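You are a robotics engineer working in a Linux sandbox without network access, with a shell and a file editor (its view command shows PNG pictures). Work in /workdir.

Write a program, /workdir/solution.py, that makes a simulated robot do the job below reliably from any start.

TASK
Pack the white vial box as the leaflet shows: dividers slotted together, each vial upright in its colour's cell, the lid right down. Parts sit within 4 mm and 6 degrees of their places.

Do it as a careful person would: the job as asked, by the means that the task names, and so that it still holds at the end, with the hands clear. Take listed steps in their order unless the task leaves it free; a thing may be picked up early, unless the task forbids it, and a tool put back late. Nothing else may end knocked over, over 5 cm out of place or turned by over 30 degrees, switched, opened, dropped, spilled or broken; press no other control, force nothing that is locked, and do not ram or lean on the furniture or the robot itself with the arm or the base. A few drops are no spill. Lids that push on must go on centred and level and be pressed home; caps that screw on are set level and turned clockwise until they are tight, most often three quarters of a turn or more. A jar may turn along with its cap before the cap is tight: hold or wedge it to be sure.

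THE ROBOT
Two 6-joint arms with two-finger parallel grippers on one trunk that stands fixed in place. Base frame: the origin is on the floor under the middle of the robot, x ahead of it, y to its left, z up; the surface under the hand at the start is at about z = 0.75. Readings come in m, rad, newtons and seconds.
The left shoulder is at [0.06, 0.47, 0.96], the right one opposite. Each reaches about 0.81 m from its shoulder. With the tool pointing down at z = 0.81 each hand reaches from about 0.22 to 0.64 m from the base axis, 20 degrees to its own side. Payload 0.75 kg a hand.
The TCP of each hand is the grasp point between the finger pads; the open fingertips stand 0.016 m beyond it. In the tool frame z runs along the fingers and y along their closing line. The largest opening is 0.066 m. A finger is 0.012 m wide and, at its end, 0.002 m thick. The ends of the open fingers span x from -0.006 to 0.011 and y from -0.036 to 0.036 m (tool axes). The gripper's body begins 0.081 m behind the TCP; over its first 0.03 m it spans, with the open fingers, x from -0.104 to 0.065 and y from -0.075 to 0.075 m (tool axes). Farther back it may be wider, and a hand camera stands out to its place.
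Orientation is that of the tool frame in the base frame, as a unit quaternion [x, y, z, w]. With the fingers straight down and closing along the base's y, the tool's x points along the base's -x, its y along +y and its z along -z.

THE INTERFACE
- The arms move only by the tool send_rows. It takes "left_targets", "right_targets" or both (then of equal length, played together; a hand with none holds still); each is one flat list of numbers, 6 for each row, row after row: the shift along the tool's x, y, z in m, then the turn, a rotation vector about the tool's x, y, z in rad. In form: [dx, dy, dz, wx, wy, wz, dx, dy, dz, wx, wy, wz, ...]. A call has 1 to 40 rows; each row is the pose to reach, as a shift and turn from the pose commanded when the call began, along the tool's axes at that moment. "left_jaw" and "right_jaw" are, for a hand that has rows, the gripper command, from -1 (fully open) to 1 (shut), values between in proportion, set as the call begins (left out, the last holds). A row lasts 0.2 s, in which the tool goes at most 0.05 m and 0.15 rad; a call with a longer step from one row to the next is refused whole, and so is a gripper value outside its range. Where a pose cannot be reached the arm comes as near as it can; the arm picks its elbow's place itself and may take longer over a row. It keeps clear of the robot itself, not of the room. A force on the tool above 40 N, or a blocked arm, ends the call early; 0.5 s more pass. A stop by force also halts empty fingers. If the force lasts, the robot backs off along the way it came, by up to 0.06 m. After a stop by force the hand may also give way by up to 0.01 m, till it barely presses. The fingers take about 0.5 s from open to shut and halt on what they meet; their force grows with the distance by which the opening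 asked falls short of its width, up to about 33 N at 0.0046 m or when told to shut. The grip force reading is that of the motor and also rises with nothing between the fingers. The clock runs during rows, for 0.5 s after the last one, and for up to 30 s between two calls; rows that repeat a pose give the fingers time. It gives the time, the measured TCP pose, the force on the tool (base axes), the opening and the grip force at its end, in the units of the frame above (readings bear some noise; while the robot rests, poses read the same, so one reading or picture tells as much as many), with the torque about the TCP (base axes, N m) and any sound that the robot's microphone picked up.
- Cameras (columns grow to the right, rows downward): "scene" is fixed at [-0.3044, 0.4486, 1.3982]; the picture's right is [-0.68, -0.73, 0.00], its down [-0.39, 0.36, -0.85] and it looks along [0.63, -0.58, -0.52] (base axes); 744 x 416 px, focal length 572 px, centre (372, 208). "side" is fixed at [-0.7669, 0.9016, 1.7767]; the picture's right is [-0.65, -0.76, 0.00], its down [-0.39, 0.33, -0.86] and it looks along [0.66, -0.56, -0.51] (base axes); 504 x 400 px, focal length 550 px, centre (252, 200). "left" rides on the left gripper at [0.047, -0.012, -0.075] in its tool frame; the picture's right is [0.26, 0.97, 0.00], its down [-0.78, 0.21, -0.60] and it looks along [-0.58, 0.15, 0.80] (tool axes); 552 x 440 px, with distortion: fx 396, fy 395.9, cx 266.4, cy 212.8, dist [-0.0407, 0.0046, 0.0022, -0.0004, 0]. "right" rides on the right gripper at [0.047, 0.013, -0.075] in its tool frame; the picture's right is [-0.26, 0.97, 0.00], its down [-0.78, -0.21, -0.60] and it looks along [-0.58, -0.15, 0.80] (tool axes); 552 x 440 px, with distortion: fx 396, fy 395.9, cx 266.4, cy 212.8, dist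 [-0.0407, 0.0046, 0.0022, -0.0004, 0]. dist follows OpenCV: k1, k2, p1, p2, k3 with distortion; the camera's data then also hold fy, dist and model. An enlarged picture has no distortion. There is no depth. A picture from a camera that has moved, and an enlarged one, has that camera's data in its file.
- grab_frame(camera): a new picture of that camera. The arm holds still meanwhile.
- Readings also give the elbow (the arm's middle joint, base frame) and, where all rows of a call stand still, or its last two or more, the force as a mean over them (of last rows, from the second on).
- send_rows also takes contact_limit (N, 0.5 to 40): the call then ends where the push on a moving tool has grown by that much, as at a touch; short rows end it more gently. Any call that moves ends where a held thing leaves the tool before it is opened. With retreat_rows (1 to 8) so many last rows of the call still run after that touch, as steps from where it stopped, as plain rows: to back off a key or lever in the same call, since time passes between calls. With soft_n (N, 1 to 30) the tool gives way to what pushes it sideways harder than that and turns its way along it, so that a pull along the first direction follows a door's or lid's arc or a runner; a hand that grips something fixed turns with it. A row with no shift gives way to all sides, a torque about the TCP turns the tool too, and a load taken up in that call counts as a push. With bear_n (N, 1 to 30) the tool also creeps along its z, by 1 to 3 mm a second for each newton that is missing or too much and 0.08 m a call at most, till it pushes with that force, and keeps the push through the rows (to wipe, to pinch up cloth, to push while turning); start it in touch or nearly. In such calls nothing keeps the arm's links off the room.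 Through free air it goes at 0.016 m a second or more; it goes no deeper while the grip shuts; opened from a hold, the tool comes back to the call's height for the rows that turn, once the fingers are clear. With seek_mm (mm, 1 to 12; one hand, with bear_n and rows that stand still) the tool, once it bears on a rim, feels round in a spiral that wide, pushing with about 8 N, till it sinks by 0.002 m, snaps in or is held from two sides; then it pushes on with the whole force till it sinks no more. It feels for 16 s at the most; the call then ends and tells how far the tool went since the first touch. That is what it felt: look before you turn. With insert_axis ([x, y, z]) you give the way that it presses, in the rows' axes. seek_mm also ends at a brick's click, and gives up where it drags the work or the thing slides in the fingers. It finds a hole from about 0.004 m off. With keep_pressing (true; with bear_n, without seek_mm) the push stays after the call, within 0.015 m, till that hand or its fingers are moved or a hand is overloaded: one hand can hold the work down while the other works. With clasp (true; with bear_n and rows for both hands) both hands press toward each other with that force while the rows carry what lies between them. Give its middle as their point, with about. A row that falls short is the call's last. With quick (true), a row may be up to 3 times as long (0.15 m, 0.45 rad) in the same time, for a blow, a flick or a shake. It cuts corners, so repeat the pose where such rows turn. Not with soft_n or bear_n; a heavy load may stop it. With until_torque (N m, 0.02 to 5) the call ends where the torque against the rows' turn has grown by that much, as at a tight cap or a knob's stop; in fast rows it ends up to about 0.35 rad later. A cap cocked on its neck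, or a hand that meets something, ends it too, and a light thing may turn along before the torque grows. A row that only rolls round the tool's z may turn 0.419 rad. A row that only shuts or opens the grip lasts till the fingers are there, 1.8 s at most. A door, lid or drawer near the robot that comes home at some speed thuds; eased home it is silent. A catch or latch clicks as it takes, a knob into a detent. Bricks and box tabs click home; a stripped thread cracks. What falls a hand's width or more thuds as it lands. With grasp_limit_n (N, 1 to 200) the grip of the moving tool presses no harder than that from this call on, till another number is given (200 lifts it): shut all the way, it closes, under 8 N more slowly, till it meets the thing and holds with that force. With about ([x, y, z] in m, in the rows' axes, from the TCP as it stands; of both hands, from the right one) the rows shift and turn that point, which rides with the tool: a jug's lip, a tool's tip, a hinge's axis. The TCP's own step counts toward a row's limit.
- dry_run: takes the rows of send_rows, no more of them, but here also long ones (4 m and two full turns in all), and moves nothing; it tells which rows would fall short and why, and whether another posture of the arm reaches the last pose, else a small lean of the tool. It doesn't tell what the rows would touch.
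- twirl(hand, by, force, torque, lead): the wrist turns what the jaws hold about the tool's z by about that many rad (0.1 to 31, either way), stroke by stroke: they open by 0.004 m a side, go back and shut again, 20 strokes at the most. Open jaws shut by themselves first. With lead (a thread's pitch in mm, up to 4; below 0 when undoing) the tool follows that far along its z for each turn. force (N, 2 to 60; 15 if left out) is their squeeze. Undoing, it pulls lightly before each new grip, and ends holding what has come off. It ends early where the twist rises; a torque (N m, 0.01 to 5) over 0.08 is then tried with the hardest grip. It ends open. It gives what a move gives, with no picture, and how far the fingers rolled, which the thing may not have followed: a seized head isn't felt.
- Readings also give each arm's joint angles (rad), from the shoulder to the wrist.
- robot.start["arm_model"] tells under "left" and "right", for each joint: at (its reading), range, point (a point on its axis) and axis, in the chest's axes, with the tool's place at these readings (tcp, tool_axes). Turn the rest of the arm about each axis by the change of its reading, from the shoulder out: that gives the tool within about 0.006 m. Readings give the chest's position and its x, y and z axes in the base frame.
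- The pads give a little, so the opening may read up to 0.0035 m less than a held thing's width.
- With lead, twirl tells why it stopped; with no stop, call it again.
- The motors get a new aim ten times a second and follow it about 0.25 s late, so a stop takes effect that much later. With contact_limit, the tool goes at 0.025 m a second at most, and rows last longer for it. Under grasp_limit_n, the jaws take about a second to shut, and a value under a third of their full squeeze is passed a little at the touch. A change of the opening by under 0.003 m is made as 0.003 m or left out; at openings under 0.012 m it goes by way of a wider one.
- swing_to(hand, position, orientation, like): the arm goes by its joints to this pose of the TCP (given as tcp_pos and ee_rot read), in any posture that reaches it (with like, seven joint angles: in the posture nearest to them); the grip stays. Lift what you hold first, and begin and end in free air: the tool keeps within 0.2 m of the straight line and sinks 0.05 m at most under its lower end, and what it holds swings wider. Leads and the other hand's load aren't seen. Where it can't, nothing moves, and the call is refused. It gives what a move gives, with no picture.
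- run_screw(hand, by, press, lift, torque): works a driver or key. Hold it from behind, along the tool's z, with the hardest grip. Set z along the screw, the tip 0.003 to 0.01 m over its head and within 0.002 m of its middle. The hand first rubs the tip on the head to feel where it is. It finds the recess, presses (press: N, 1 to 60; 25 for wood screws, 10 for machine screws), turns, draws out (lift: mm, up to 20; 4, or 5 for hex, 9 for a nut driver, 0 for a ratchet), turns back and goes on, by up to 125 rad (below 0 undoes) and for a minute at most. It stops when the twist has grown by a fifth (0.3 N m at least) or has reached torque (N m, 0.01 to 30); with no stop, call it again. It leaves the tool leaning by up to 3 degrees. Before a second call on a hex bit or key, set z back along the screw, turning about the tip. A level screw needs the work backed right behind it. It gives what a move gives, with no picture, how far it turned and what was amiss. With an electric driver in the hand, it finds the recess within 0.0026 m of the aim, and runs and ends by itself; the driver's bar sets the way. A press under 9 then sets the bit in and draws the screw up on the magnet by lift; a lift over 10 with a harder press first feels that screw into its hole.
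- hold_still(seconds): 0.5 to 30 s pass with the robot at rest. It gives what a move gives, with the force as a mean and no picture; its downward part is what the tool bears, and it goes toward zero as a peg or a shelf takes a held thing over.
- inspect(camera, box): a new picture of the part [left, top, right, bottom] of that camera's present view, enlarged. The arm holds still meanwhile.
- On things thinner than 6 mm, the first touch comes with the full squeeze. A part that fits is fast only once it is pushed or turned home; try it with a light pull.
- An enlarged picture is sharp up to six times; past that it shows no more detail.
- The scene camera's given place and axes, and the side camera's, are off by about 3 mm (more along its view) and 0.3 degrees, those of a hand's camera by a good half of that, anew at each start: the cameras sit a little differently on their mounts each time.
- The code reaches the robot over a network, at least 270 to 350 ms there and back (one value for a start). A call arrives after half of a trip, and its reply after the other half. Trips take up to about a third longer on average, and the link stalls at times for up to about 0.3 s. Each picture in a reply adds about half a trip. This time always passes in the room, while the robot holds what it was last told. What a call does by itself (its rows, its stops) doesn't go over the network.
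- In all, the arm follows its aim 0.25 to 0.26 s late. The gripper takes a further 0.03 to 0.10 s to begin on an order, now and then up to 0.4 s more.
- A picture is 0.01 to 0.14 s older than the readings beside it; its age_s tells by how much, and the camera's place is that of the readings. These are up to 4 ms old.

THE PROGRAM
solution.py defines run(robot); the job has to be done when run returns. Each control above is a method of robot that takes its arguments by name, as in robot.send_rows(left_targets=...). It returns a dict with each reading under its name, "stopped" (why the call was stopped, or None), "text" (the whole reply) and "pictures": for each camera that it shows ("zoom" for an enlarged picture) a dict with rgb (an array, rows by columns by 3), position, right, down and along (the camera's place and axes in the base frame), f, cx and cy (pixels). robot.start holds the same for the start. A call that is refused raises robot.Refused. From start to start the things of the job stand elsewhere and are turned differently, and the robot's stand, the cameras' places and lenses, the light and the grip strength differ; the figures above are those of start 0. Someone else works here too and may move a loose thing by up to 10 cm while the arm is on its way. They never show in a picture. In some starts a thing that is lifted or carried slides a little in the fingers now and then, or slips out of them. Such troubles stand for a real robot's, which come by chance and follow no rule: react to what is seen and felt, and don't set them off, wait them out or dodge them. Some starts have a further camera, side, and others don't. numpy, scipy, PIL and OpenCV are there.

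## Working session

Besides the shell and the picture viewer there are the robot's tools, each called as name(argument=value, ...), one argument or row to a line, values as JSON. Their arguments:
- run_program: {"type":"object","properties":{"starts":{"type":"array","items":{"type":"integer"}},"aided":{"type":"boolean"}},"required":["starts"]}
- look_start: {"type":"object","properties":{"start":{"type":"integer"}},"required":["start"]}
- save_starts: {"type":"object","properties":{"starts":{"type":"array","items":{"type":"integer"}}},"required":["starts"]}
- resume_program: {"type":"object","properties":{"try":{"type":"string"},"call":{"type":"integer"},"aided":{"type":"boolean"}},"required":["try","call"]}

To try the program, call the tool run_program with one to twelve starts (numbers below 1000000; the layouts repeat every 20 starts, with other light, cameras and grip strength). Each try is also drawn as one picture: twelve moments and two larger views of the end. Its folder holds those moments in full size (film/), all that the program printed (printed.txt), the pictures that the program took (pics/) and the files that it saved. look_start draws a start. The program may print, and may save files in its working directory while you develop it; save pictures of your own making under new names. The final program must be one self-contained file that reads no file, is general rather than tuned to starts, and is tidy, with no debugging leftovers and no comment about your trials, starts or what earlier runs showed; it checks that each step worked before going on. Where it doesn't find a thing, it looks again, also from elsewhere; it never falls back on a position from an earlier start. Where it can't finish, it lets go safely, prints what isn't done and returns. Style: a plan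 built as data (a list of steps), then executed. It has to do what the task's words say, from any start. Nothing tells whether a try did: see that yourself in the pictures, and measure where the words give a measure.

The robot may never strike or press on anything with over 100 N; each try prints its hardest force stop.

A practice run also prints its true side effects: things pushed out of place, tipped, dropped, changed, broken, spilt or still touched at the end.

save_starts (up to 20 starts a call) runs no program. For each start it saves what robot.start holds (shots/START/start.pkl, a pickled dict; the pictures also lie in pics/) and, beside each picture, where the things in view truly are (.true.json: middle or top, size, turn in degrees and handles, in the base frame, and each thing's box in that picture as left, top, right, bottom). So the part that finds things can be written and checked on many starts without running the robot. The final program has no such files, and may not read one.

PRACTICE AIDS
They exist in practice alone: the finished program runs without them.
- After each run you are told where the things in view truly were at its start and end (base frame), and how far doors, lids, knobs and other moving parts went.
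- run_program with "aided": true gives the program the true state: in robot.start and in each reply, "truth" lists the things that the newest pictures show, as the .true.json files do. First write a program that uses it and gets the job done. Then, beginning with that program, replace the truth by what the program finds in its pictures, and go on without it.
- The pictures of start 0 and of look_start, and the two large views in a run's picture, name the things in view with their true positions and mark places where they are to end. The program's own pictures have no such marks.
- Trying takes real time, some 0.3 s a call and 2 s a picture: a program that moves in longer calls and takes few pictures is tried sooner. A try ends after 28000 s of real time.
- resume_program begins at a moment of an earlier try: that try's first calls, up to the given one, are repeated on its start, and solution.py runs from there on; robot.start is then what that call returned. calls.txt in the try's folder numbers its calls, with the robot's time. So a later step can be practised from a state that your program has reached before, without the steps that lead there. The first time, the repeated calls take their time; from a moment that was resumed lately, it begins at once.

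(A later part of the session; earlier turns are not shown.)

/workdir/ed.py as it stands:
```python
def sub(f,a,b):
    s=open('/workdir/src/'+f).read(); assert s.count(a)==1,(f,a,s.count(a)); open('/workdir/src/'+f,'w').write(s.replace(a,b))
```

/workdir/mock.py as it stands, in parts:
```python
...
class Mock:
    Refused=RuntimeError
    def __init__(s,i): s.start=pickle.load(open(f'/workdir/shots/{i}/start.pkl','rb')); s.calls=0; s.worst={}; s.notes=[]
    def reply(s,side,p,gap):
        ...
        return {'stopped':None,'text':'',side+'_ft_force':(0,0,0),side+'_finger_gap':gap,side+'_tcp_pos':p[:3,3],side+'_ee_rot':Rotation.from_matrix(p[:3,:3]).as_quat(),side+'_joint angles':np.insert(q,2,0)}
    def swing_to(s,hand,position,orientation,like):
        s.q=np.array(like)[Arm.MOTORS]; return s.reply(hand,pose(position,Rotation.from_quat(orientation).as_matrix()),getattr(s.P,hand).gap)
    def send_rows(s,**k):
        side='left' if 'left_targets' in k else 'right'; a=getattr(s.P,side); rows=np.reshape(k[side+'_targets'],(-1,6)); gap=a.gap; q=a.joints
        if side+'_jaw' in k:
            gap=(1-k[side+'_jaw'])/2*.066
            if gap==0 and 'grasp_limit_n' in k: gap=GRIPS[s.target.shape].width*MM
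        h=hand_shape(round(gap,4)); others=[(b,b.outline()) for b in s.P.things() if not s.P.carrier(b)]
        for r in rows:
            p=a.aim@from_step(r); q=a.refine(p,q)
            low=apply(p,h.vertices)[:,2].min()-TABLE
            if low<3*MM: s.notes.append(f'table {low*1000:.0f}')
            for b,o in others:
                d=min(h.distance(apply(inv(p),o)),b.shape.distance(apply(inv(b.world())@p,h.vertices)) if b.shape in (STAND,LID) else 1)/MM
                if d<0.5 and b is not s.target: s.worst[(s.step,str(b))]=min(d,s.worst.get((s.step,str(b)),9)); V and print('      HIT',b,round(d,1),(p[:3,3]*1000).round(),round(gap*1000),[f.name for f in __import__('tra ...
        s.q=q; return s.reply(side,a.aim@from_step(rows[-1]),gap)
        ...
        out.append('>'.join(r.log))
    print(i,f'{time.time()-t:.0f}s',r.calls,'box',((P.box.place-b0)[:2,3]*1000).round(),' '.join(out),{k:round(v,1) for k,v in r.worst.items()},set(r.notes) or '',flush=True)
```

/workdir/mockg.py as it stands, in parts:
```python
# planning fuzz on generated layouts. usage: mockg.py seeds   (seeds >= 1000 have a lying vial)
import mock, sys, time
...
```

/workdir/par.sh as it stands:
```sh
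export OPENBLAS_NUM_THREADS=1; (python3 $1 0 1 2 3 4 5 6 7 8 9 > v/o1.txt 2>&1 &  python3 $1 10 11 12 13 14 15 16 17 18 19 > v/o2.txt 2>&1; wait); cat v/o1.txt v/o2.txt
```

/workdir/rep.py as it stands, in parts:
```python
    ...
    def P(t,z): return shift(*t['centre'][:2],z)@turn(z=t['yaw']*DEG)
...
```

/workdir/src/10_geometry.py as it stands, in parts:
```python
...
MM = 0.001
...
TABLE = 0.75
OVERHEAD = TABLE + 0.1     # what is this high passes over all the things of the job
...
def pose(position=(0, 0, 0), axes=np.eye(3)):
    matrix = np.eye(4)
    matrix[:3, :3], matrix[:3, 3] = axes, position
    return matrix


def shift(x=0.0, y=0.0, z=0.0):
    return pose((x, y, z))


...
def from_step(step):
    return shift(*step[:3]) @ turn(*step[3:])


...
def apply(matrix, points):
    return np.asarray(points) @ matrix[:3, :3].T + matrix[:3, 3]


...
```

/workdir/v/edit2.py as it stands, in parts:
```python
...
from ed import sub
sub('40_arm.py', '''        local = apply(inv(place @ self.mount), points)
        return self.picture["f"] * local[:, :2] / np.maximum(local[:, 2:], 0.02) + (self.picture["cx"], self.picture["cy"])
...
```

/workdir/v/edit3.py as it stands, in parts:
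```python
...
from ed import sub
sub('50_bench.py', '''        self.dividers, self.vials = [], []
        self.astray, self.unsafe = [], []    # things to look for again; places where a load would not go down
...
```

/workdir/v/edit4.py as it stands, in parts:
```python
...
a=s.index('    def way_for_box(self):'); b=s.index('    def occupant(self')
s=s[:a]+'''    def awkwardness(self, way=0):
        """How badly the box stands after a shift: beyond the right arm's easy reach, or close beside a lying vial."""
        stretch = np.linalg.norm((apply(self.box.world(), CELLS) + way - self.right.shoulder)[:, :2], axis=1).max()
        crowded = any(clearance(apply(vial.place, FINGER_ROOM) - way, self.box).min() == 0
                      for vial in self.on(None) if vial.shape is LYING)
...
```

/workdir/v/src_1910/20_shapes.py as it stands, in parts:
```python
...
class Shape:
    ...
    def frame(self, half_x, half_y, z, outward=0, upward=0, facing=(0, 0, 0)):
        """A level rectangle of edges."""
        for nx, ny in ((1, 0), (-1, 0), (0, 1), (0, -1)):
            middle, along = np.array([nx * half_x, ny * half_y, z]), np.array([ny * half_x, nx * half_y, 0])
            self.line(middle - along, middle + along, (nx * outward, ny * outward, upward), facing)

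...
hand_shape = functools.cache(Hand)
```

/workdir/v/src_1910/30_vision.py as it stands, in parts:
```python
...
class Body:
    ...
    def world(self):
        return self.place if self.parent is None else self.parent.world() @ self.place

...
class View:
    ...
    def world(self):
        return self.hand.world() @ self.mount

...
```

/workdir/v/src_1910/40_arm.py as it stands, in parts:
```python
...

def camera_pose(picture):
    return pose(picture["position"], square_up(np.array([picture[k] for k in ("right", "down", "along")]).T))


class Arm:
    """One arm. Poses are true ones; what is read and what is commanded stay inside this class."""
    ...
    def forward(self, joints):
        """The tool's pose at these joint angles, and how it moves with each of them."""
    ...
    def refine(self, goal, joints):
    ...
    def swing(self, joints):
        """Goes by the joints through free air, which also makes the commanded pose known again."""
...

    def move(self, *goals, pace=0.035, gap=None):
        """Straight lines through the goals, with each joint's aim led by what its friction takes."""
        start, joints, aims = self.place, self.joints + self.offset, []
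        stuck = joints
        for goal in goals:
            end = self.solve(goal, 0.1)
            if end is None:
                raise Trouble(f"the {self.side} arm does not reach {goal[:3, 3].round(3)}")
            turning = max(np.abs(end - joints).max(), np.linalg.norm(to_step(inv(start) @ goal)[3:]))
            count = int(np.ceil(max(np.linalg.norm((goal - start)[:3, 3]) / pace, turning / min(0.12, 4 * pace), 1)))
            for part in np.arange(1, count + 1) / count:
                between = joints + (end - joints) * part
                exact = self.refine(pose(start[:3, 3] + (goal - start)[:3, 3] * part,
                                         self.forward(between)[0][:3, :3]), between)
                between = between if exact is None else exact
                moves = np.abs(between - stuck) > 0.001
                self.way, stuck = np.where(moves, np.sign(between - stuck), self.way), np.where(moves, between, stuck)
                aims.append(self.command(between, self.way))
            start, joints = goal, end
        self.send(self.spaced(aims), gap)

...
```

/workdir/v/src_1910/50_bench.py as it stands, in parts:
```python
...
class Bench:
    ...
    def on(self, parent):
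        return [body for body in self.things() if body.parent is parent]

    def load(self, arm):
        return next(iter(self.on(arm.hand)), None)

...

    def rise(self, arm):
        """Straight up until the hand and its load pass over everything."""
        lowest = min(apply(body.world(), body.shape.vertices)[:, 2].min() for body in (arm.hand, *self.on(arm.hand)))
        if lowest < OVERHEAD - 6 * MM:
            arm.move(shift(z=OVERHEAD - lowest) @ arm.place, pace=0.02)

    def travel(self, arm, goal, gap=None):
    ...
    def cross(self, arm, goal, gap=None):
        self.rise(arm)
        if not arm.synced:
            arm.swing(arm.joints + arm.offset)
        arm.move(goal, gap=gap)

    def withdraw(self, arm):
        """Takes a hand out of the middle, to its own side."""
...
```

```bash
cd /workdir && python3 - <<'E'
s=open('mock.py').read()
s=s.replace("""        s.q=np.array(like)[Arm.MOTORS]; return""","""        a=getattr(s.P,hand); e=np.array(like)[Arm.MOTORS]
        if np.abs(e-a.joints).max()>.01: s.sweep(a,[a.forward(a.joints+(e-a.joints)*k/20)[0] for k in range(21)],a.gap)
        s.q=e; return""")
s=s.replace("""    def swing_to(""","""    def sweep(s,a,poses,gap):
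        import traceback
        names=[f.name for f in traceback.extract_stack()]; who='.'.join([n for n in names if n not in ('<module>','sweep','send_rows','send','ask','move','travel','swing_to','grasp')][-3:])
        loads=s.P.on(a.hand); pts=np.concatenate([hand_shape(round(gap,4)).vertices]+[apply(l.place,l.shape.vertices) for l in loads])
        moved=max(np.linalg.norm((apply(p,pts)-apply(poses[0],pts))[:,:2],axis=1).max() for p in poses)
        low=min(apply(p,pts)[:,2].min() for p in poses)-TABLE
        if moved>.03 and low<.093: k=(who,str(loads[0]) if loads else ''); s.dips[k]=min(round(low*1000),s.dips.get(k,999))
    def swing_to(""")
s=s.replace("s.notes=[]","s.notes=[]; s.dips={}")
s=s.replace("        for r in rows:\n","        s.sweep(a,[a.aim]+[a.aim@from_step(r) for r in rows],gap)\n        for r in rows:\n")
s=s.replace("set(r.notes) or '',flush=True)","set(r.notes) or '',r.dips or '',flush=True)")
open('mock.py','w').write(s)
s=open('mockg.py').read()
s=s.replace("set(r.notes) or '',flush=True)","set(r.notes) or '',r.dips or '',flush=True)")
open('mockg.py','w').write(s)
E
time bash par.sh mock.py | sed 's/eye.*box \[[^]]*\]//' | cut -c1-420
```

```text
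0 27s 450 box [-6. -6.]  r0 r0 r0 r0 l0>r0 l0>r0 l0>r0 l0>r0 r0 l0>r0 l0>r0 l0>r0  r0  {}  {('set_divider.enter', 'the divider'): 45}
1 23s 451 box [-7. -5.]  r0 r0 r0 r0 l0>r0 l0>r0 l0>r0 l0>r0 r0 l0>r0 l0>r0 l0>r0  r0  {}  {('set_divider.enter', 'the divider'): 45}
2 22s 429 box [-7. -5.]  r0 r0 r0 r0 l0>r0 l0>r0 r0 l0>r0 r0 l0>r0 l0>r0 l0>r0  r0  {}  {('set_divider.enter', 'the divider'): 45}
3 23s 460 box [-50. -32.] r0 r0 r0 r0 r0 l0>r0 l0>r0 r0 l0>r0 r12>r0 l0>r0 l0>r0 l0>r0  r0  {}  {('draw_box_near', 'the box'): 0, ('set_divider.enter', 'the divider'): 45}
4 25s 481 box [-41. -19.] r0 r0 r0 r0 r0 l0>r0 l0>r0 r12>r0 l0>r0 l0>r0 l0>r0 l0>r0 l0>r0  r0  {}  {('draw_box_near', 'the box'): 0, ('set_divider.enter', 'the divider'): 45}
5 22s 445 box [-8. -3.]  r0 r0 r0 r0 r12>r0 l0>r0 r0 l0>r0 r0 l0>r0 l0>r0 r24>r0  r24>r0  {}  {('set_divider.enter', 'the divider'): 45, ('fetch_lid.pick.settle', ''): 71, ('put_within_reach.put.cross', 'the lid'): 64}
6 25s 501 box [-17. -15.] r0 r0 r0 r0 r0 l0>r0 l0>r0 l0>r0 l0>r0 l0>r0 r12>r0 l0>r0 l0>r0  r24>r0  {}  {('set_divider.enter', 'the divider'): 45, ('fetch_lid.pick.settle', ''): 71, ('put_within_reach.put.cross', 'the lid'): 78}
7 22s 481 box [-18. -34.] r0 r0 r0 r0 r0 l0>r0 l0>r0 l0>r0 l0>r0 r12>r0 l0>r0 l0>r0 l0>r0  r0  {}  {('draw_box_near', 'the box'): 0, ('set_divider.enter', 'the divider'): 45}
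8 21s 426 box [-8. -3.]  r0 r0 r0 r0 r12>r0 l0>r0>(see 19) r0 l0>r0 r0 l0>r0 l0>r0 r24>r0  r0  {}  {('set_divider.enter', 'the divider'): 45}
9 22s 463 box [-31.  -8.] r0 r0 r0 r0 r0 l0>r0 l0>r0 l0>r0 l0>r0 r0 l0>r0 l0>r0 l0>r0  r0  {}  {('set_divider.enter', 'the divider'): 45}
10 28s 483 box [-91. -49.] r0 r0 r0 r0 r0 l0>r0 l0>r0 l0>r0 l0>r0 l0>r0 l0>r0 l0>r0 l0>r0  r0  {}  {('draw_box_near', 'the box'): 0, ('set_divider.enter', 'the divider'): 45}
11 28s 505 box [-180.  -41.] r24 r0 r0 r0 r0 l0>r0 l0>r0 l0>r0 l0>r0 l0>r0 l0>r0 l0>r0 l0>r0  r24>r0  {}  {('draw_box_near', 'the box'): 0, ('set_divider.enter', 'the divider'): 45, ('fetch_lid.pick.settle', ''): 70}
12 24s 463 box [-59. -42.] r0 r0 r0 r0 r0 l0>r0 l0>r0 l0>r0 l0>r0 r0 l0>r0 l0>r0 l0>r0  r0  {}  {('draw_box_near', 'the box'): 0, ('set_divider.enter', 'the divider'): 45}
13 23s 462 box [-38. -24.] r0 r0 r0 r0 r0 l0>r0 l0>r0 l0>r0 l0>r0 r0 l0>r0 l0>r0 l0>r0  r0  {}  {('draw_box_near', 'the box'): 0, ('set_divider.enter', 'the divider'): 45}
14 21s 450 box [-9. -3.]  r0 r0 r0 r0 l0>r0 l0>r0 l0>r0 l0>r0 r0 l0>r0 l0>r0 l0>r0  r0  {}  {('set_divider.enter', 'the divider'): 45}
15 24s 467 box [-5. -6.]  r0 r0 r0 r0 l0>r0 l0>r0 l0>r0 r12>r0 r12>r0 l0>r0 l0>r0 l0>r0  r0  {}  {('set_divider.enter', 'the divider'): 45}
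16 20s 461 box [-67. -35.] r0 r0 r0 r0 r0 l0>r0 l0>r0 l0>r0 l0>r0 r0 l0>r0 l0>r0 l0>r0  r0  {}  {('draw_box_near', 'the box'): 0, ('set_divider.enter', 'the divider'): 45}
17 22s 484 box [-58. -53.] r0 r0 r0 r0 r0 l0>r0 l0>r0 l0>r0 l0>r0 l0>r0 l0>r0 l0>r0 l0>r0  r0  {}  {('draw_box_near', 'the box'): 0, ('set_divider.enter', 'the divider'): 45}
18 22s 449 box [-9. -2.]  r0 r0 r0 r0 l0>r0 l0>r0 r12>r0 l0>r0 r0 l0>r0 l0>r0 l0>r0  r0  {}  {('set_divider.enter', 'the divider'): 45}
19 30s 491 box [-8. -4.]  r0 r0 r0 r0 l0>r0 l0>r0 l0>r0 l0>r0 r0>r45>r0 l0>r0 l0>r0 l0>r0  r0>(see 15)  {}  {('set_divider.enter', 'the divider'): 45, ('pick.hover.cross', ''): 80, ('turn_upright.pick.settle', ''): 38}
real	4m4.376s
user	7m52.392s
sys	0m0.687s
```

```bash
cd /workdir && python3 - <<'E'
from ed import sub
sub('40_arm.py','''    def move(self, *goals, pace=0.035, gap=None):
        """Straight lines through the goals, with each joint's aim led by what its friction takes."""
        start, joints, aims = self.place, self.joints + self.offset, []
''','''    def move(self, *goals, pace=0.035, gap=None, bulk=((0, 0, 0),)):
        """Straight lines through the goals, with each joint's aim led by what its friction takes.

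        A line is bent upward where the hand's turning would dip the bulk, some points that ride with the tool."""
        start, joints, aims = self.place, self.joints + self.offset, []
''')
sub('40_arm.py','''            for part in np.arange(1, count + 1) / count:
                between = joints + (end - joints) * part
                exact = self.refine(pose(start[:3, 3] + (goal - start)[:3, 3] * part,
                                         self.forward(between)[0][:3, :3]), between)
''','''            floor = min(lowest(start, bulk), lowest(goal, bulk), OVERHEAD)
            for part in np.arange(1, count + 1) / count:
                between = joints + (end - joints) * part
                place = pose(start[:3, 3] + (goal - start)[:3, 3] * part, self.forward(between)[0][:3, :3])
                exact = self.refine(shift(z=max(floor - lowest(place, bulk), 0)) @ place, between)
''')
sub('40_arm.py','''def camera_pose(picture):''','''def lowest(place, points):
    return apply(place, points)[:, 2].min()


def camera_pose(picture):''')
sub('50_bench.py','''    def rise(self, arm):
        """Straight up until the hand and its load pass over everything."""
        lowest = min(apply(body.world(), body.shape.vertices)[:, 2].min() for body in (arm.hand, *self.on(arm.hand)))
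        if lowest < OVERHEAD - 6 * MM:
            arm.move(shift(z=OVERHEAD - lowest) @ arm.place, pace=0.02)
''','''    def bulk(self, arm):
        """The corners of the open hand and of its load, in the tool's frame."""
        loads = [apply(load.place, load.shape.vertices) for load in self.on(arm.hand)]
        return np.concatenate([hand_shape(arm.OPEN).vertices, *loads])

    def rise(self, arm, height=OVERHEAD):
        """Straight up until the hand and its load pass over everything."""
        lacking = height - lowest(arm.place, self.bulk(arm))
        if lacking > 6 * MM:
            arm.move(shift(z=lacking) @ arm.place, pace=0.02)
''')
sub('50_bench.py','''        arm.move(goal, gap=gap)

    def withdraw''','''        arm.move(goal, gap=gap, bulk=self.bulk(arm))

    def withdraw''')
sub('50_bench.py','''        self.rise(arm)
        try:
            arm.swing(joints)''','''        self.rise(arm, OVERHEAD + 0.04)
        try:
            arm.swing(joints)''')
E
grep -n "def apply" -A4 src/10_geometry.py; grep -n "lowest" src/*.py; export OPENBLAS_NUM_THREADS=1; (python3 mock.py 5 6 > v/o1.txt 2>&1 & python3 mock.py 11 19 > v/o2.txt 2>&1; wait); cat v/o1.txt v/o2.txt | sed 's/eye.*box \[[^]]*\]//' | cut -c1-420
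```

```text
56:def apply(matrix, points):
57-    return np.asarray(points) @ matrix[:3, :3].T + matrix[:3, 3]
58-
59-
60-def unit(vectors):
src/40_arm.py:14:def lowest(place, points):
src/40_arm.py:213:            floor = min(lowest(start, bulk), lowest(goal, bulk), OVERHEAD)
src/40_arm.py:217:                exact = self.refine(shift(z=max(floor - lowest(place, bulk), 0)) @ place, between)
src/50_bench.py:63:        lacking = height - lowest(arm.place, self.bulk(arm))
5 21s 445 box [-8. -3.]  r0 r0 r0 r0 r12>r0 l0>r0 r0 l0>r0 r0 l0>r0 l0>r0 r24>r0  r24>r0  {}  {('set_divider.enter', 'the divider'): 45, ('fetch_lid.pick.settle', ''): 71}
6 29s 501 box [-17. -15.] r0 r0 r0 r0 r0 l0>r0 l0>r0 l0>r0 l0>r0 l0>r0 r12>r0 l0>r0 l0>r0  r24>r0  {}  {('set_divider.enter', 'the divider'): 45, ('fetch_lid.pick.settle', ''): 71}
11 27s 505 box [-180.  -41.] r24 r0 r0 r0 r0 l0>r0 l0>r0 l0>r0 l0>r0 l0>r0 l0>r0 l0>r0 l0>r0  r24>r0  {}  {('draw_box_near', 'the box'): 0, ('set_divider.enter', 'the divider'): 45, ('fetch_lid.pick.settle', ''): 70}
19 32s 491 box [-8. -4.]  r0 r0 r0 r0 l0>r0 l0>r0 l0>r0 l0>r0 r0>r45>r0 l0>r0 l0>r0 l0>r0  r0>(see 15)  {}  {('set_divider.enter', 'the divider'): 45, ('turn_upright.pick.settle', ''): 38}
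```

```bash
cd /workdir/runs && grep -H "not where it was" */printed.txt | sed 's/\/printed.txt//' | cut -c1-120; echo; grep -H "came down on something\|meets something" */printed.txt | sed 's/\/printed.txt//' | cut -c1-120
```

```text
019_start0:lid: the box is not where it was
019_start0:lid: the box is not where it was
019_start0:lid: the box is not where it was
026_start3:draw the box near: the box is not where it was
026_start3:draw the box near: the box is not where it was
026_start3:draw the box near: the box is not where it was
026_start3:draw the box near: the box is not where it was
027_start11:draw the box near: the box is not where it was
027_start11:draw the box near: the box is not where it was
027_start11:draw the box near: the box is not where it was
027_start11:draw the box near: the box is not where it was
028_start6:trial: the box is not where it was
028_start6:trial: the divider is not where it was
028_start6:trial: the divider is not where it was
028_start6:trial: the divider is not where it was
031_start0:red vial 2: the red vial is not where it was
031_start0:red vial 2: the red vial is not where it was
031_start0:red vial 2: the red vial is not where it was
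031_start0:red vial 2: the red vial is not where it was
031_start0:red vial 2: the red vial is not where it was
031_start0:red vial 2: the red vial is not where it was
031_start0:red vial 2: the red vial is not where it was
031_start0:red vial 2: the red vial is not where it was
031_start11:red vial 1: the red vial is not where it was
031_start11:red vial 1: the red vial is not where it was
031_start11:red vial 1: the red vial is not where it was
031_start19:red vial 2: the red vial is not where it was
031_start19:red vial 2: the red vial is not where it was
031_start19:red vial 2: the red vial is not where it was
031_start19:red vial 2: the red vial is not where it was
031_start19:red vial 2: the red vial is not where it was
031_start19:red vial 2: the red vial is not where it was
031_start19:red vial 2: the red vial is not where it was
031_start19:red vial 2: the red vial is not where it was
031_start8:red vial 2: the box is not where it was
031_start8:red vial 2: the red vial is not where it was
031_start8:red vial 2: the red vial is not where it was
031_start8:red vial 2: the red vial is not where it was
031_start8:red vial 2: the red vial is not where it was
031_start8:red vial 2: the red vial is not where it was
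031_start8:red vial 2: the red vial is not where it was
031_start8:red vial 2: the red vial is not where it was
032_start0:lid: the lid is not where it was
032_start0:lid: the lid is not where it was
032_start0:lid: the lid is not where it was
032_start0:lid: the lid is not where it was
032_start11:long divider: the box is not where it was
032_start11:lid: the box is not where it was
032_start11:lid: the box is not where it was
032_start11:lid: the box is not where it was
032_start11:lid: the box is not where it was
032_start11:lid: the box is not where it was
032_start11:lid: the box is not where it was
032_start11:lid: the box is not where it was
032_start11:lid: the box is not where it was
032_start17:lid: the lid is not where it was
032_start17:lid: the lid is not where it was
032_start17:lid: the lid is not where it was
032_start19:green vial 1: the green vial is not where it was
032_start19:green vial 1: the green vial is not where it was
035_start25:lid: the box is not where it was
037_start27:short divider 1: the divider is not where it was
037_start27:short divider 3: the divider is not where it was
037_start29:long divider: the box is not where it was
037_start29:long divider: the box is not where it was
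037_start29:green vial 1: the green vial is not where it was
037_start29:green vial 2: the green vial is not where it was
037_start29:lid: the box is not where it was
037_start29:lid: the lid is not where it was
037_start32:draw the box near: the box is not where it was
037_start32:long divider: the box is not where it was
037_start32:short divider 3: the divider is not where it was
037_start32:short divider 3: the divider is not where it was
037_start32:short divider 3: the divider is not where it was
037_start32:short divider 3: the divider is not where it was
037_start32:short divider 3: the divider is not where it was
037_start32:short divider 3: the divider is not where it was
037_start32:short divider 3: the divider is not where it was
037_start32:short divider 3: the divider is not where it was
037_start33:long divider: the divider is not where it was
037_start33:red vial 1: the red vial is not where it was
037_start33:red vial 2: the red vial is not where it was
037_start33:yellow vial 1: the yellow vial is not where it was
037_start33:yellow vial 2: the yellow vial is not where it was
037_start33:green vial 1: the green vial is not where it was
037_start34:lid: the lid is not where it was
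037_start35:short divider 1: the divider is not where it was
037_start35:short divider 3: the box is not where it was
037_start35:red vial 2: the red vial is not where it was
037_start35:green vial 2: the green vial is not where it was
037_start35:blue vial 2: the blue vial is not where it was
037_start35:blue vial 2: the blue vial is not where it was
037_start35:lid: the box is not where it was
037_start36:short divider 3: the box is not where it was
037_start36:lid: the lid is not where it was
037_start37:short divider 2: the box is not where it was
037_start37:red vial 1: the box is not where it was
037_start37:yellow vial 1: the yellow vial is not where it was
037_start37:yellow vial 1: the yellow vial is not where it was
037_start38:long divider: the box is not where it was
037_start38:red vial 2: the red vial is not where it was
037_start38:yellow vial 1: the yellow vial is not where it was
037_start38:yellow vial 1: the box is not where it was
037_start38:yellow vial 2: the yellow vial is not where it was
037_start38:blue vial 1: the blue vial is not where it was
037_start38:blue vial 2: the blue vial is not where it was
037_start38:lid: the lid is not where it was
037_start40:yellow vial 2: the box is not where it was
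038_start27:short divider 1: the divider is not where it was
038_start27:short divider 3: the divider is not where it was
038_start27:yellow vial 2: the box is not where it was
038_start27:green vial 1: the green vial is not where it was
038_start27:lid: the box is not where it was
038_start29:long divider: the box is not where it was
038_start29:green vial 1: the green vial is not where it was
038_start29:lid: the box is not where it was
038_start32:long divider: the box is not where it was
038_start32:short divider 3: the divider is not where it was
038_start32:red vial 2: the red vial is not where it was
038_start32:red vial 2: the red vial is not where it was
038_start32:red vial 2: the red vial is not where it was
038_start32:red vial 2: the red vial is not where it was
038_start32:red vial 2: the red vial is not where it was
038_start32:red vial 2: the red vial is not where it was
038_start33:long divider: the divider is not where it was
038_start33:red vial 1: the red vial is not where it was
038_start33:green vial 2: the green vial is not where it was
038_start33:green vial 2: the green vial is not where it was
038_start33:green vial 2: the green vial is not where it was
038_start33:green vial 2: the green vial is not where it was
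038_start33:green vial 2: the green vial is not where it was
038_start33:green vial 2: the green vial is not where it was
038_start33:green vial 2: the green vial is not where it was
038_start33:green vial 2: the green vial is not where it was
038_start35:short divider 1: the divider is not where it was
038_start35:short divider 3: the box is not where it was
038_start35:red vial 2: the red vial is not where it was
038_start37:short divider 2: the box is not where it was
038_start37:red vial 1: the box is not where it was
038_start37:yellow vial 1: the yellow vial is not where it was
038_start43:short divider 1: the box is not where it was
038_start43:yellow vial 1: the box is not where it was
038_start43:yellow vial 1: the box is not where it was
038_start43:blue vial 2: the box is not where it was
038_start44:short divider 1: the box is not where it was
038_start44:red vial 2: the red vial is not where it was
038_start44:lid: the lid is not where it was
038_start45:long divider: the box is not where it was
038_start45:short divider 2: the box is not where it was
038_start46:short divider 3: the box is not where it was
038_start51:green vial 2: the box is not where it was
038_start56:blue vial 1: the blue vial is not where it was
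038_start56:lid: the lid is not where it was
039_start79:green vial 1: the green vial is not where it was
040_start10:draw the box near: the box is not where it was
040_start17:draw the box near: the box is not where it was
041_start65:lid: the box is not where it was

025_start11:draw the box near: it came down on something
026_start11:draw the box near: it came down on something
037_start29:lid: the lid came down on something
037_start29:lid: the lid came down on something
037_start29:lid: the right hand meets something on its way down
037_start32:long divider: the divider came down on something
037_start35:lid: the lid came down on something
037_start35:lid: the lid came down on something
037_start35:lid: the lid came down on something
038_start29:long divider: the divider came down on something
041_start65:lid: the lid came down on something
```

```bash
cd /workdir/runs && for r in 040_start10 040_start17; do echo "#### $r"; grep -n "" $r/log.txt | sed -n '1,62p' | grep -v "vial \(red\|green\|blue\|yellow\)\|short None\|long None" | cut -c1-160; done; echo "#### 035_25"; grep -n "PRINT" -B14 -A3 035_start25/log.txt | head -60 | cut -c1-160; cat ../x8.py
```

```text
#### 040_start10
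1:[  0     0] ==== find the box
2:[  0     0] SEARCH calibrate_right
3:[ 25    54]   move l [300. 340. 950.] lean 0 miss [ 0.6  0.3 -1.1] [ 0.2 -0.3  0.2] gap 66.0
4:[ 37    74] ==== find the vial stand
5:[ 37    74] SEARCH calibrate_left
6:[ 38    80]   move r [ 300. -340.  950.] lean 0 miss [-0.3 -0.7 -3. ] [0.2 0.4 0.2] gap 66.0
7:[ 50   103] ==== find the dividers
8:[ 50   103] SEARCH find_holder
9:[ 50   103] ==== find the lid
10:[ 50   103] SEARCH find_lid
11:[ 50   103] ==== find the vials
12:[ 50   103] SEARCH find_vials
13:[ 50   103]      box None [363.6  -0.8 750. ] -108 0.52
14:[ 50   103]      stand None [335.7 239.8 750. ] 90 0.65
15:[ 50   103]      holder None [ 343.1 -237.3  749.9] -85 0.72
16:[ 50   103]      lid None [ 457.7 -231.1  755.8] 33 0.56
29:[ 50   103] PRINT FORCE left
30:[ 50   103] ==== draw the box near
31:[ 51   117]   move l [372.  25. 866.] lean 0 miss [2.4 1.4 0. ] [-0.3  0.1 -0.4] gap 66.0
32:[ 53   118]   o01 l box  [-0.5 -0.2 -0.4  0.1  0.1 -0.1] ev 0.74 weak 0.67 n [281  92   5]
33:[ 54   120]   move l [377.  27. 838.] lean 0 miss [-0.9  0.5 -1.1] [ 0.3  0.1 -0.1] gap 66.0
34:[ 55   122]   glide z 65.2 miss [ 1.2 -0.   0.5] rot [ 0.2  0.  -0.1] F [ 3.2 -1.5  1.8]
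35:[ 56   124]   glide z 58.9 miss [-0.7 -0.8 -0.2] rot [ 0.2  0.  -0.1] F [ 0.6 -1.3  2.4]
36:[ 57   125]   glide z 49.6 miss [-1.2  0.2 -1.5] rot [ 0.3  0.2 -0.1] F [ 1.4 -0.6  1.5]
37:[ 58   126]   glide z 40.0 miss [-0.3 -1.1  0.7] rot [ 0.2  0.  -0.1] F [0.5 0.1 2.8]
38:[ 59   130]   grip l 0 -> 0.0 16.0
39:[ 59   130] PRINT draw the box near: the fingers missed the box
40:[ 60   131]   grip l 8.0 -> 8.0 0.0
41:[ 61   133]   move l [371.  27. 866.] lean 0 miss [ 0.7 -1.   1.7] [-0.3 -0.4  0. ] gap 8.0
42:[ 62   136]   move l [300. 340. 950.] lean 0 miss [-1.2  0.9 -1.7] [0.3 0.4 0.1] gap 65.6
43:[ 63   140]   move r [355. -26. 866.] lean 0 miss [ 2.8 -0.5 -2. ] [-0.1  0.2  0.1] gap 66.0
44:[ 65   141]   o02 r box  [ 0.1 -2.8  1.2  0.1 -0.1 -3.1] ev 0.22 weak 0.03 n [283  94   4]
45:[ 67   143]   o03 r box  [-14.4  -2.1   1.8  -0.1   0.2  -3.4] ev 0.17 weak 0.08 n [231 125   8]
46:[ 69   146]   o04 r box  [-1.2 -0.4 -0.3  0.   0.1  0.5] ev 0.15 weak 0.08 n [272 135  11]
47:[ 69   146] PRINT draw the box near: the box is not where it was
48:[ 69   146] SEARCH find_box
49:[ 70   149]   move r [ 300. -340.  950.] lean 0 miss [-1.8 -0.6 -3.5] [-0.1  0.6  0.1] gap 66.0
50:[ 79   162]      box None [335.1 -62.4 749.5] -111 0.15
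51:[ 79   162]      stand None [335.7 239.8 750. ] 90 0.65
52:[ 79   162]      holder None [ 343.1 -237.3  749.9] -85 0.72
53:[ 79   162]      lid None [ 457.7 -231.1  755.8] 33 0.56
#### 040_start17
1:[  0     0] ==== find the box
2:[  0     0] SEARCH calibrate_right
3:[ 25    36]   move l [300. 340. 950.] lean 0 miss [ 0.4  0.5 -0.2] [ 0.  -0.1  0.1] gap 66.0
4:[ 37    56] ==== find the vial stand
5:[ 37    56] SEARCH calibrate_left
6:[ 38    63]   move r [ 300. -340.  950.] lean 0 miss [-1.8 -0.2 -0.7] [ 0.1  0.3 -0.1] gap 66.0
7:[ 50    84] ==== find the dividers
8:[ 50    84] SEARCH find_holder
9:[ 50    84] ==== find the lid
10:[ 50    84] SEARCH find_lid
11:[ 50    84] ==== find the vials
12:[ 50    84] SEARCH find_vials
13:[ 50    84]      box None [412.8 -51.8 750. ] -87 0.58
14:[ 50    84]      stand None [384.7 187.5 750. ] 89 0.59
15:[ 50    84]      holder None [ 353.  -297.2  749.8] -104 0.74
16:[ 50    84]      lid None [ 470.  -355.   752.7] 68 0.57
29:[ 50    84] PRINT FORCE left
30:[ 50    84] PRINT FORCE lift
31:[ 50    84] ==== draw the box near
32:[ 51    95]   move l [409.   8. 866.] lean 24 miss [ 0.1  0.8 -3.5] [ 0.1  0.  -0.5] gap 66.0
33:[ 53    97]   o01 l box  [ 2.8 -1.8  0.8  0.  -0.   0.1] ev 0.07 weak 0.07 n [227 102   8]
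34:[ 55    99]   o02 l box  [ 4.1 -1.   1.6 -0.  -0.5  5.6] ev 0.13 weak 0.14 n [155  90   8]
35:[ 57   101]   o03 l box  [ 0.3  0.9  0.4 -0.   0.  -0.4] ev 0.08 weak 0.08 n [221 107  10]
36:[ 57   101] PRINT draw the box near: the box is not where it was
37:[ 57   101] SEARCH find_box
38:[ 58   105]   move l [300. 340. 950.] lean 0 miss [-0.9  0.8 -2.5] [0.3 0.4 0. ] gap 66.0
39:[ 67   119]      box None [436.6  16.  749.9] -83 0.08
40:[ 67   119]      stand None [384.7 187.5 750. ] 89 0.59
41:[ 67   119]      holder None [ 353.  -297.2  749.8] -104 0.74
42:[ 67   119]      lid None [ 470.  -355.   752.7] 68 0.57
55:[ 68   128]   move r [444. -43. 866.] lean 24 miss [ 4.2 -0.  -2.9] [ 0.2 -0.3  0.4] gap 66.0
56:[ 70   130]   o04 r box  [ 0.5 -1.  -0.1 -0.2 -0.  -0.1] ev 0.76 weak 0.77 n [251  97   6]
57:[ 71   133]   move r [445. -20. 839.] lean 24 miss [ 1.  -0.1 -2. ] [-0.2 -0.   0.1] gap 66.0
58:[ 72   134]   glide z 66.3 miss [-0.9 -1.  -0.4] rot [-0.2  0.   0.1] F [1.2 0.7 2.8]
59:[ 73   136]   glide z 56.6 miss [0.4 1.  2.3] rot [-0.  -0.1  0.1] F [-2.6 -3.2  1.1]
60:[ 74   137]   glide z 49.8 miss [ 0.6  0.6 -1.5] rot [ 0.2 -0.1  0.1] F [-1.6 -1.4  2.5]
61:[ 75   139]   glide z 41.3 miss [ 0.3  0.2 -0.4] rot [ 0.1 -0.   0.2] F [-1.9 -0.4  2. ]
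62:[ 76   141]   grip r 0 -> 54.9 8.7
#### 035_25
671-[638  1018]   o64 r short  [-0.   0.   0.  -0.   0.  -0.1] ev 0.01 weak 0.00 n [6 0 0]
672-[638  1018]   o64 r short  [0. 0. 0. 0. 0. 0.] ev 0.00 weak 0.00 n [0 0 0]
673-[640  1020]   o65 r lid HELD [-0.1  0.   0.1  0.   0.1  0. ] ev 0.65 weak 0.62 n [129  35   0]
674-[640  1020]   o65 r box  [-0.7  0.   0.1 -0.  -0.  -0.4] ev 0.04 weak 0.05 n [29 34  2]
675-[640  1020]   o65 r long  [-0. -0.  0.  0. -0. -0.] ev 0.00 weak 0.01 n [3 1 0]
676-[640  1020]   o65 r short  [0. 0. 0. 0. 0. 0.] ev 0.00 weak 0.00 n [0 0 0]
677-[640  1020]   o65 r short  [-0.  0.  0. -0.  0. -0.] ev 0.01 weak 0.00 n [5 0 0]
678-[640  1020]   o65 r short  [0. 0. 0. 0. 0. 0.] ev 0.00 weak 0.00 n [0 0 0]
679-[642  1022]   o66 r lid HELD [ 0.1  0.  -0.   0.  -0.1  0. ] ev 0.63 weak 0.66 n [129  35   0]
680-[642  1022]   o66 r box  [ 0.1 -0.   0.  -0.  -0.   0.9] ev 0.05 weak 0.04 n [31 37  2]
681-[642  1022]   o66 r long  [-0. -0.  0.  0.  0.  0.] ev 0.00 weak 0.00 n [3 1 0]
682-[642  1022]   o66 r short  [0. 0. 0. 0. 0. 0.] ev 0.00 weak 0.00 n [0 0 0]
683-[642  1022]   o66 r short  [-0.   0.   0.  -0.   0.  -0.1] ev 0.01 weak 0.00 n [6 0 0]
684-[642  1022]   o66 r short  [0. 0. 0. 0. 0. 0.] ev 0.00 weak 0.00 n [0 0 0]
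685:[642  1022] PRINT lid: the box is not where it was
686-[642  1022] SEARCH find_box
687-[643  1025]   move r [ 300. -340.  950.] lean 0 miss [-0.  -0.2 -1.9] [-0.2  0.3  0.1] gap 60.8
688-[652  1036]      box None [ 352.7 -166.8  750.5] -139 0.05
--
721-[666  1069]   grip r 66.0 -> 65.9 0.0
722-[667  1071]   move r [ 353. -165.  860.] lean 1 miss [2.  1.3 1. ] [ 0.  -0.4 -0. ] gap 65.9
723-[668  1072]   move r [ 351. -167.  866.] lean 1 miss [1.3 0.8 0.4] [ 0.  -0.1 -0. ] gap 65.9
724-[669  1073]   move r [ 355. -165.  882.] lean 0 miss [1.8 1.2 0.3] [-0.3 -0.2  0.2] gap 0.0
725-[670  1075]   move r [ 355. -165.  860.] lean 0 miss [ 1.   0.3 -0.4] [ 0.  -0.   0.2] gap 0.0
726-[671  1076]   glide z 85.7 miss [ 0.1  0.1 -1.5] rot [ 0.  -0.   0.3] F [-1.1  0.1  7.5]
727-[672  1078]   glide z 84.7 miss [-0.7 -0.1 -7.5] rot [0.  0.4 0.3] F [-3.4 -2.1 20.5]
728-[673  1079]   move r [ 356. -165.  870.] lean 0 miss [1.9 1.8 1.4] [ 0.  -0.4 -0. ] gap 0.0
729-[675  1084]   grip r 66.0 -> 65.9 0.0
730-[677  1086]   o68 r box  [ 0.3  0.3  0.   0.1  0.  -0.4] ev 0.33 weak 0.29 n [48 14 13]
731-[677  1086]   o68 r lid  [ 0.5  0.3 -1.9 -0.5 -0.   0.4] ev 0.72 weak 0.69 n [127  65  19]
732-[677  1086] SEAT lid [-0.5 -0.3 -1.9] lean 0.5 ev 0.72
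733-[677  1086] ==== hands clear
734-[678  1090]   move r [ 300. -340.  950.] lean 0 miss [ 0.3 -1.  -2.1] [ 0.5 -0.4  0.3] gap 65.9
735:[678  1090] PRINT The box is packed.
736-[678  1090] cpu 52.658410112
# ---- development only: forces the rare branches, short runs
def run(robot):
    global GRAZING
    P, plan = Packer(_Spy(robot)), make_plan()
    rng = np.random.default_rng(int(np.asarray(robot.start['pictures']['left']['rgb']).sum()))
    for step in plan[:5]:
        if not carry_out(P, *step): return
    lying = [v for v in P.vials if v.shape is LYING]
    if lying:
        x, tilt = [(-30, 0), (35, 0), (14, 12), (-30, -12), (35, 24), (-14, -24)][int(rng.integers(6))]
        print('FORCE', x, tilt)
        all_tools = GRIPS[LYING].tools
        tools = [shift(x * MM) @ way @ pinch(0, 5, tilt) for way in HALF_TURNS]
        if P.easiest(P.right, lying[0], tools=tools)[0] == np.inf:
            tools = [shift(-30 * MM) @ way @ pinch(0, 5, tilt) for way in HALF_TURNS] + [shift(35 * MM) @ way @ pinch(0, 5, tilt) for way in HALF_TURNS]; print('other end')
        GRIPS[LYING].tools = tools
        def first(P):
            if not P.load(P.right): P.pick(P.right, next(v for v in P.vials if v.shape is LYING))
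            GRIPS[LYING].tools = all_tools
            P.fetch_vial('green'); P.put_aside(P.right)
        carry_out(P, 'lying', first, ())
    else:
        stretch = np.linalg.norm((apply(P.box.world(), CELLS) - P.right.shoulder)[:, :2], axis=1).max()
        wfb, easiest = Packer.way_for_box, Packer.easiest
        if stretch > .585 and P.easiest(P.left, P.box)[0] < np.inf:
            print('FORCE left'); once = [1]
            def e(self, arm, body, *a, **k):
                if body is self.box and arm is self.right and once: once.pop(); return np.inf, None, None
                return easiest(self, arm, body, *a, **k)
            Packer.easiest = e
        if stretch < .585 or rng.random() < .5:
            print('FORCE lift')
            Packer.way_for_box = lambda self: (wfb(self)[0], OVERHEAD - TABLE)
        for step in plan[5:7]:
            if not carry_out(P, *step): return
    carry_out(P, *plan[-1]); print('END')
```

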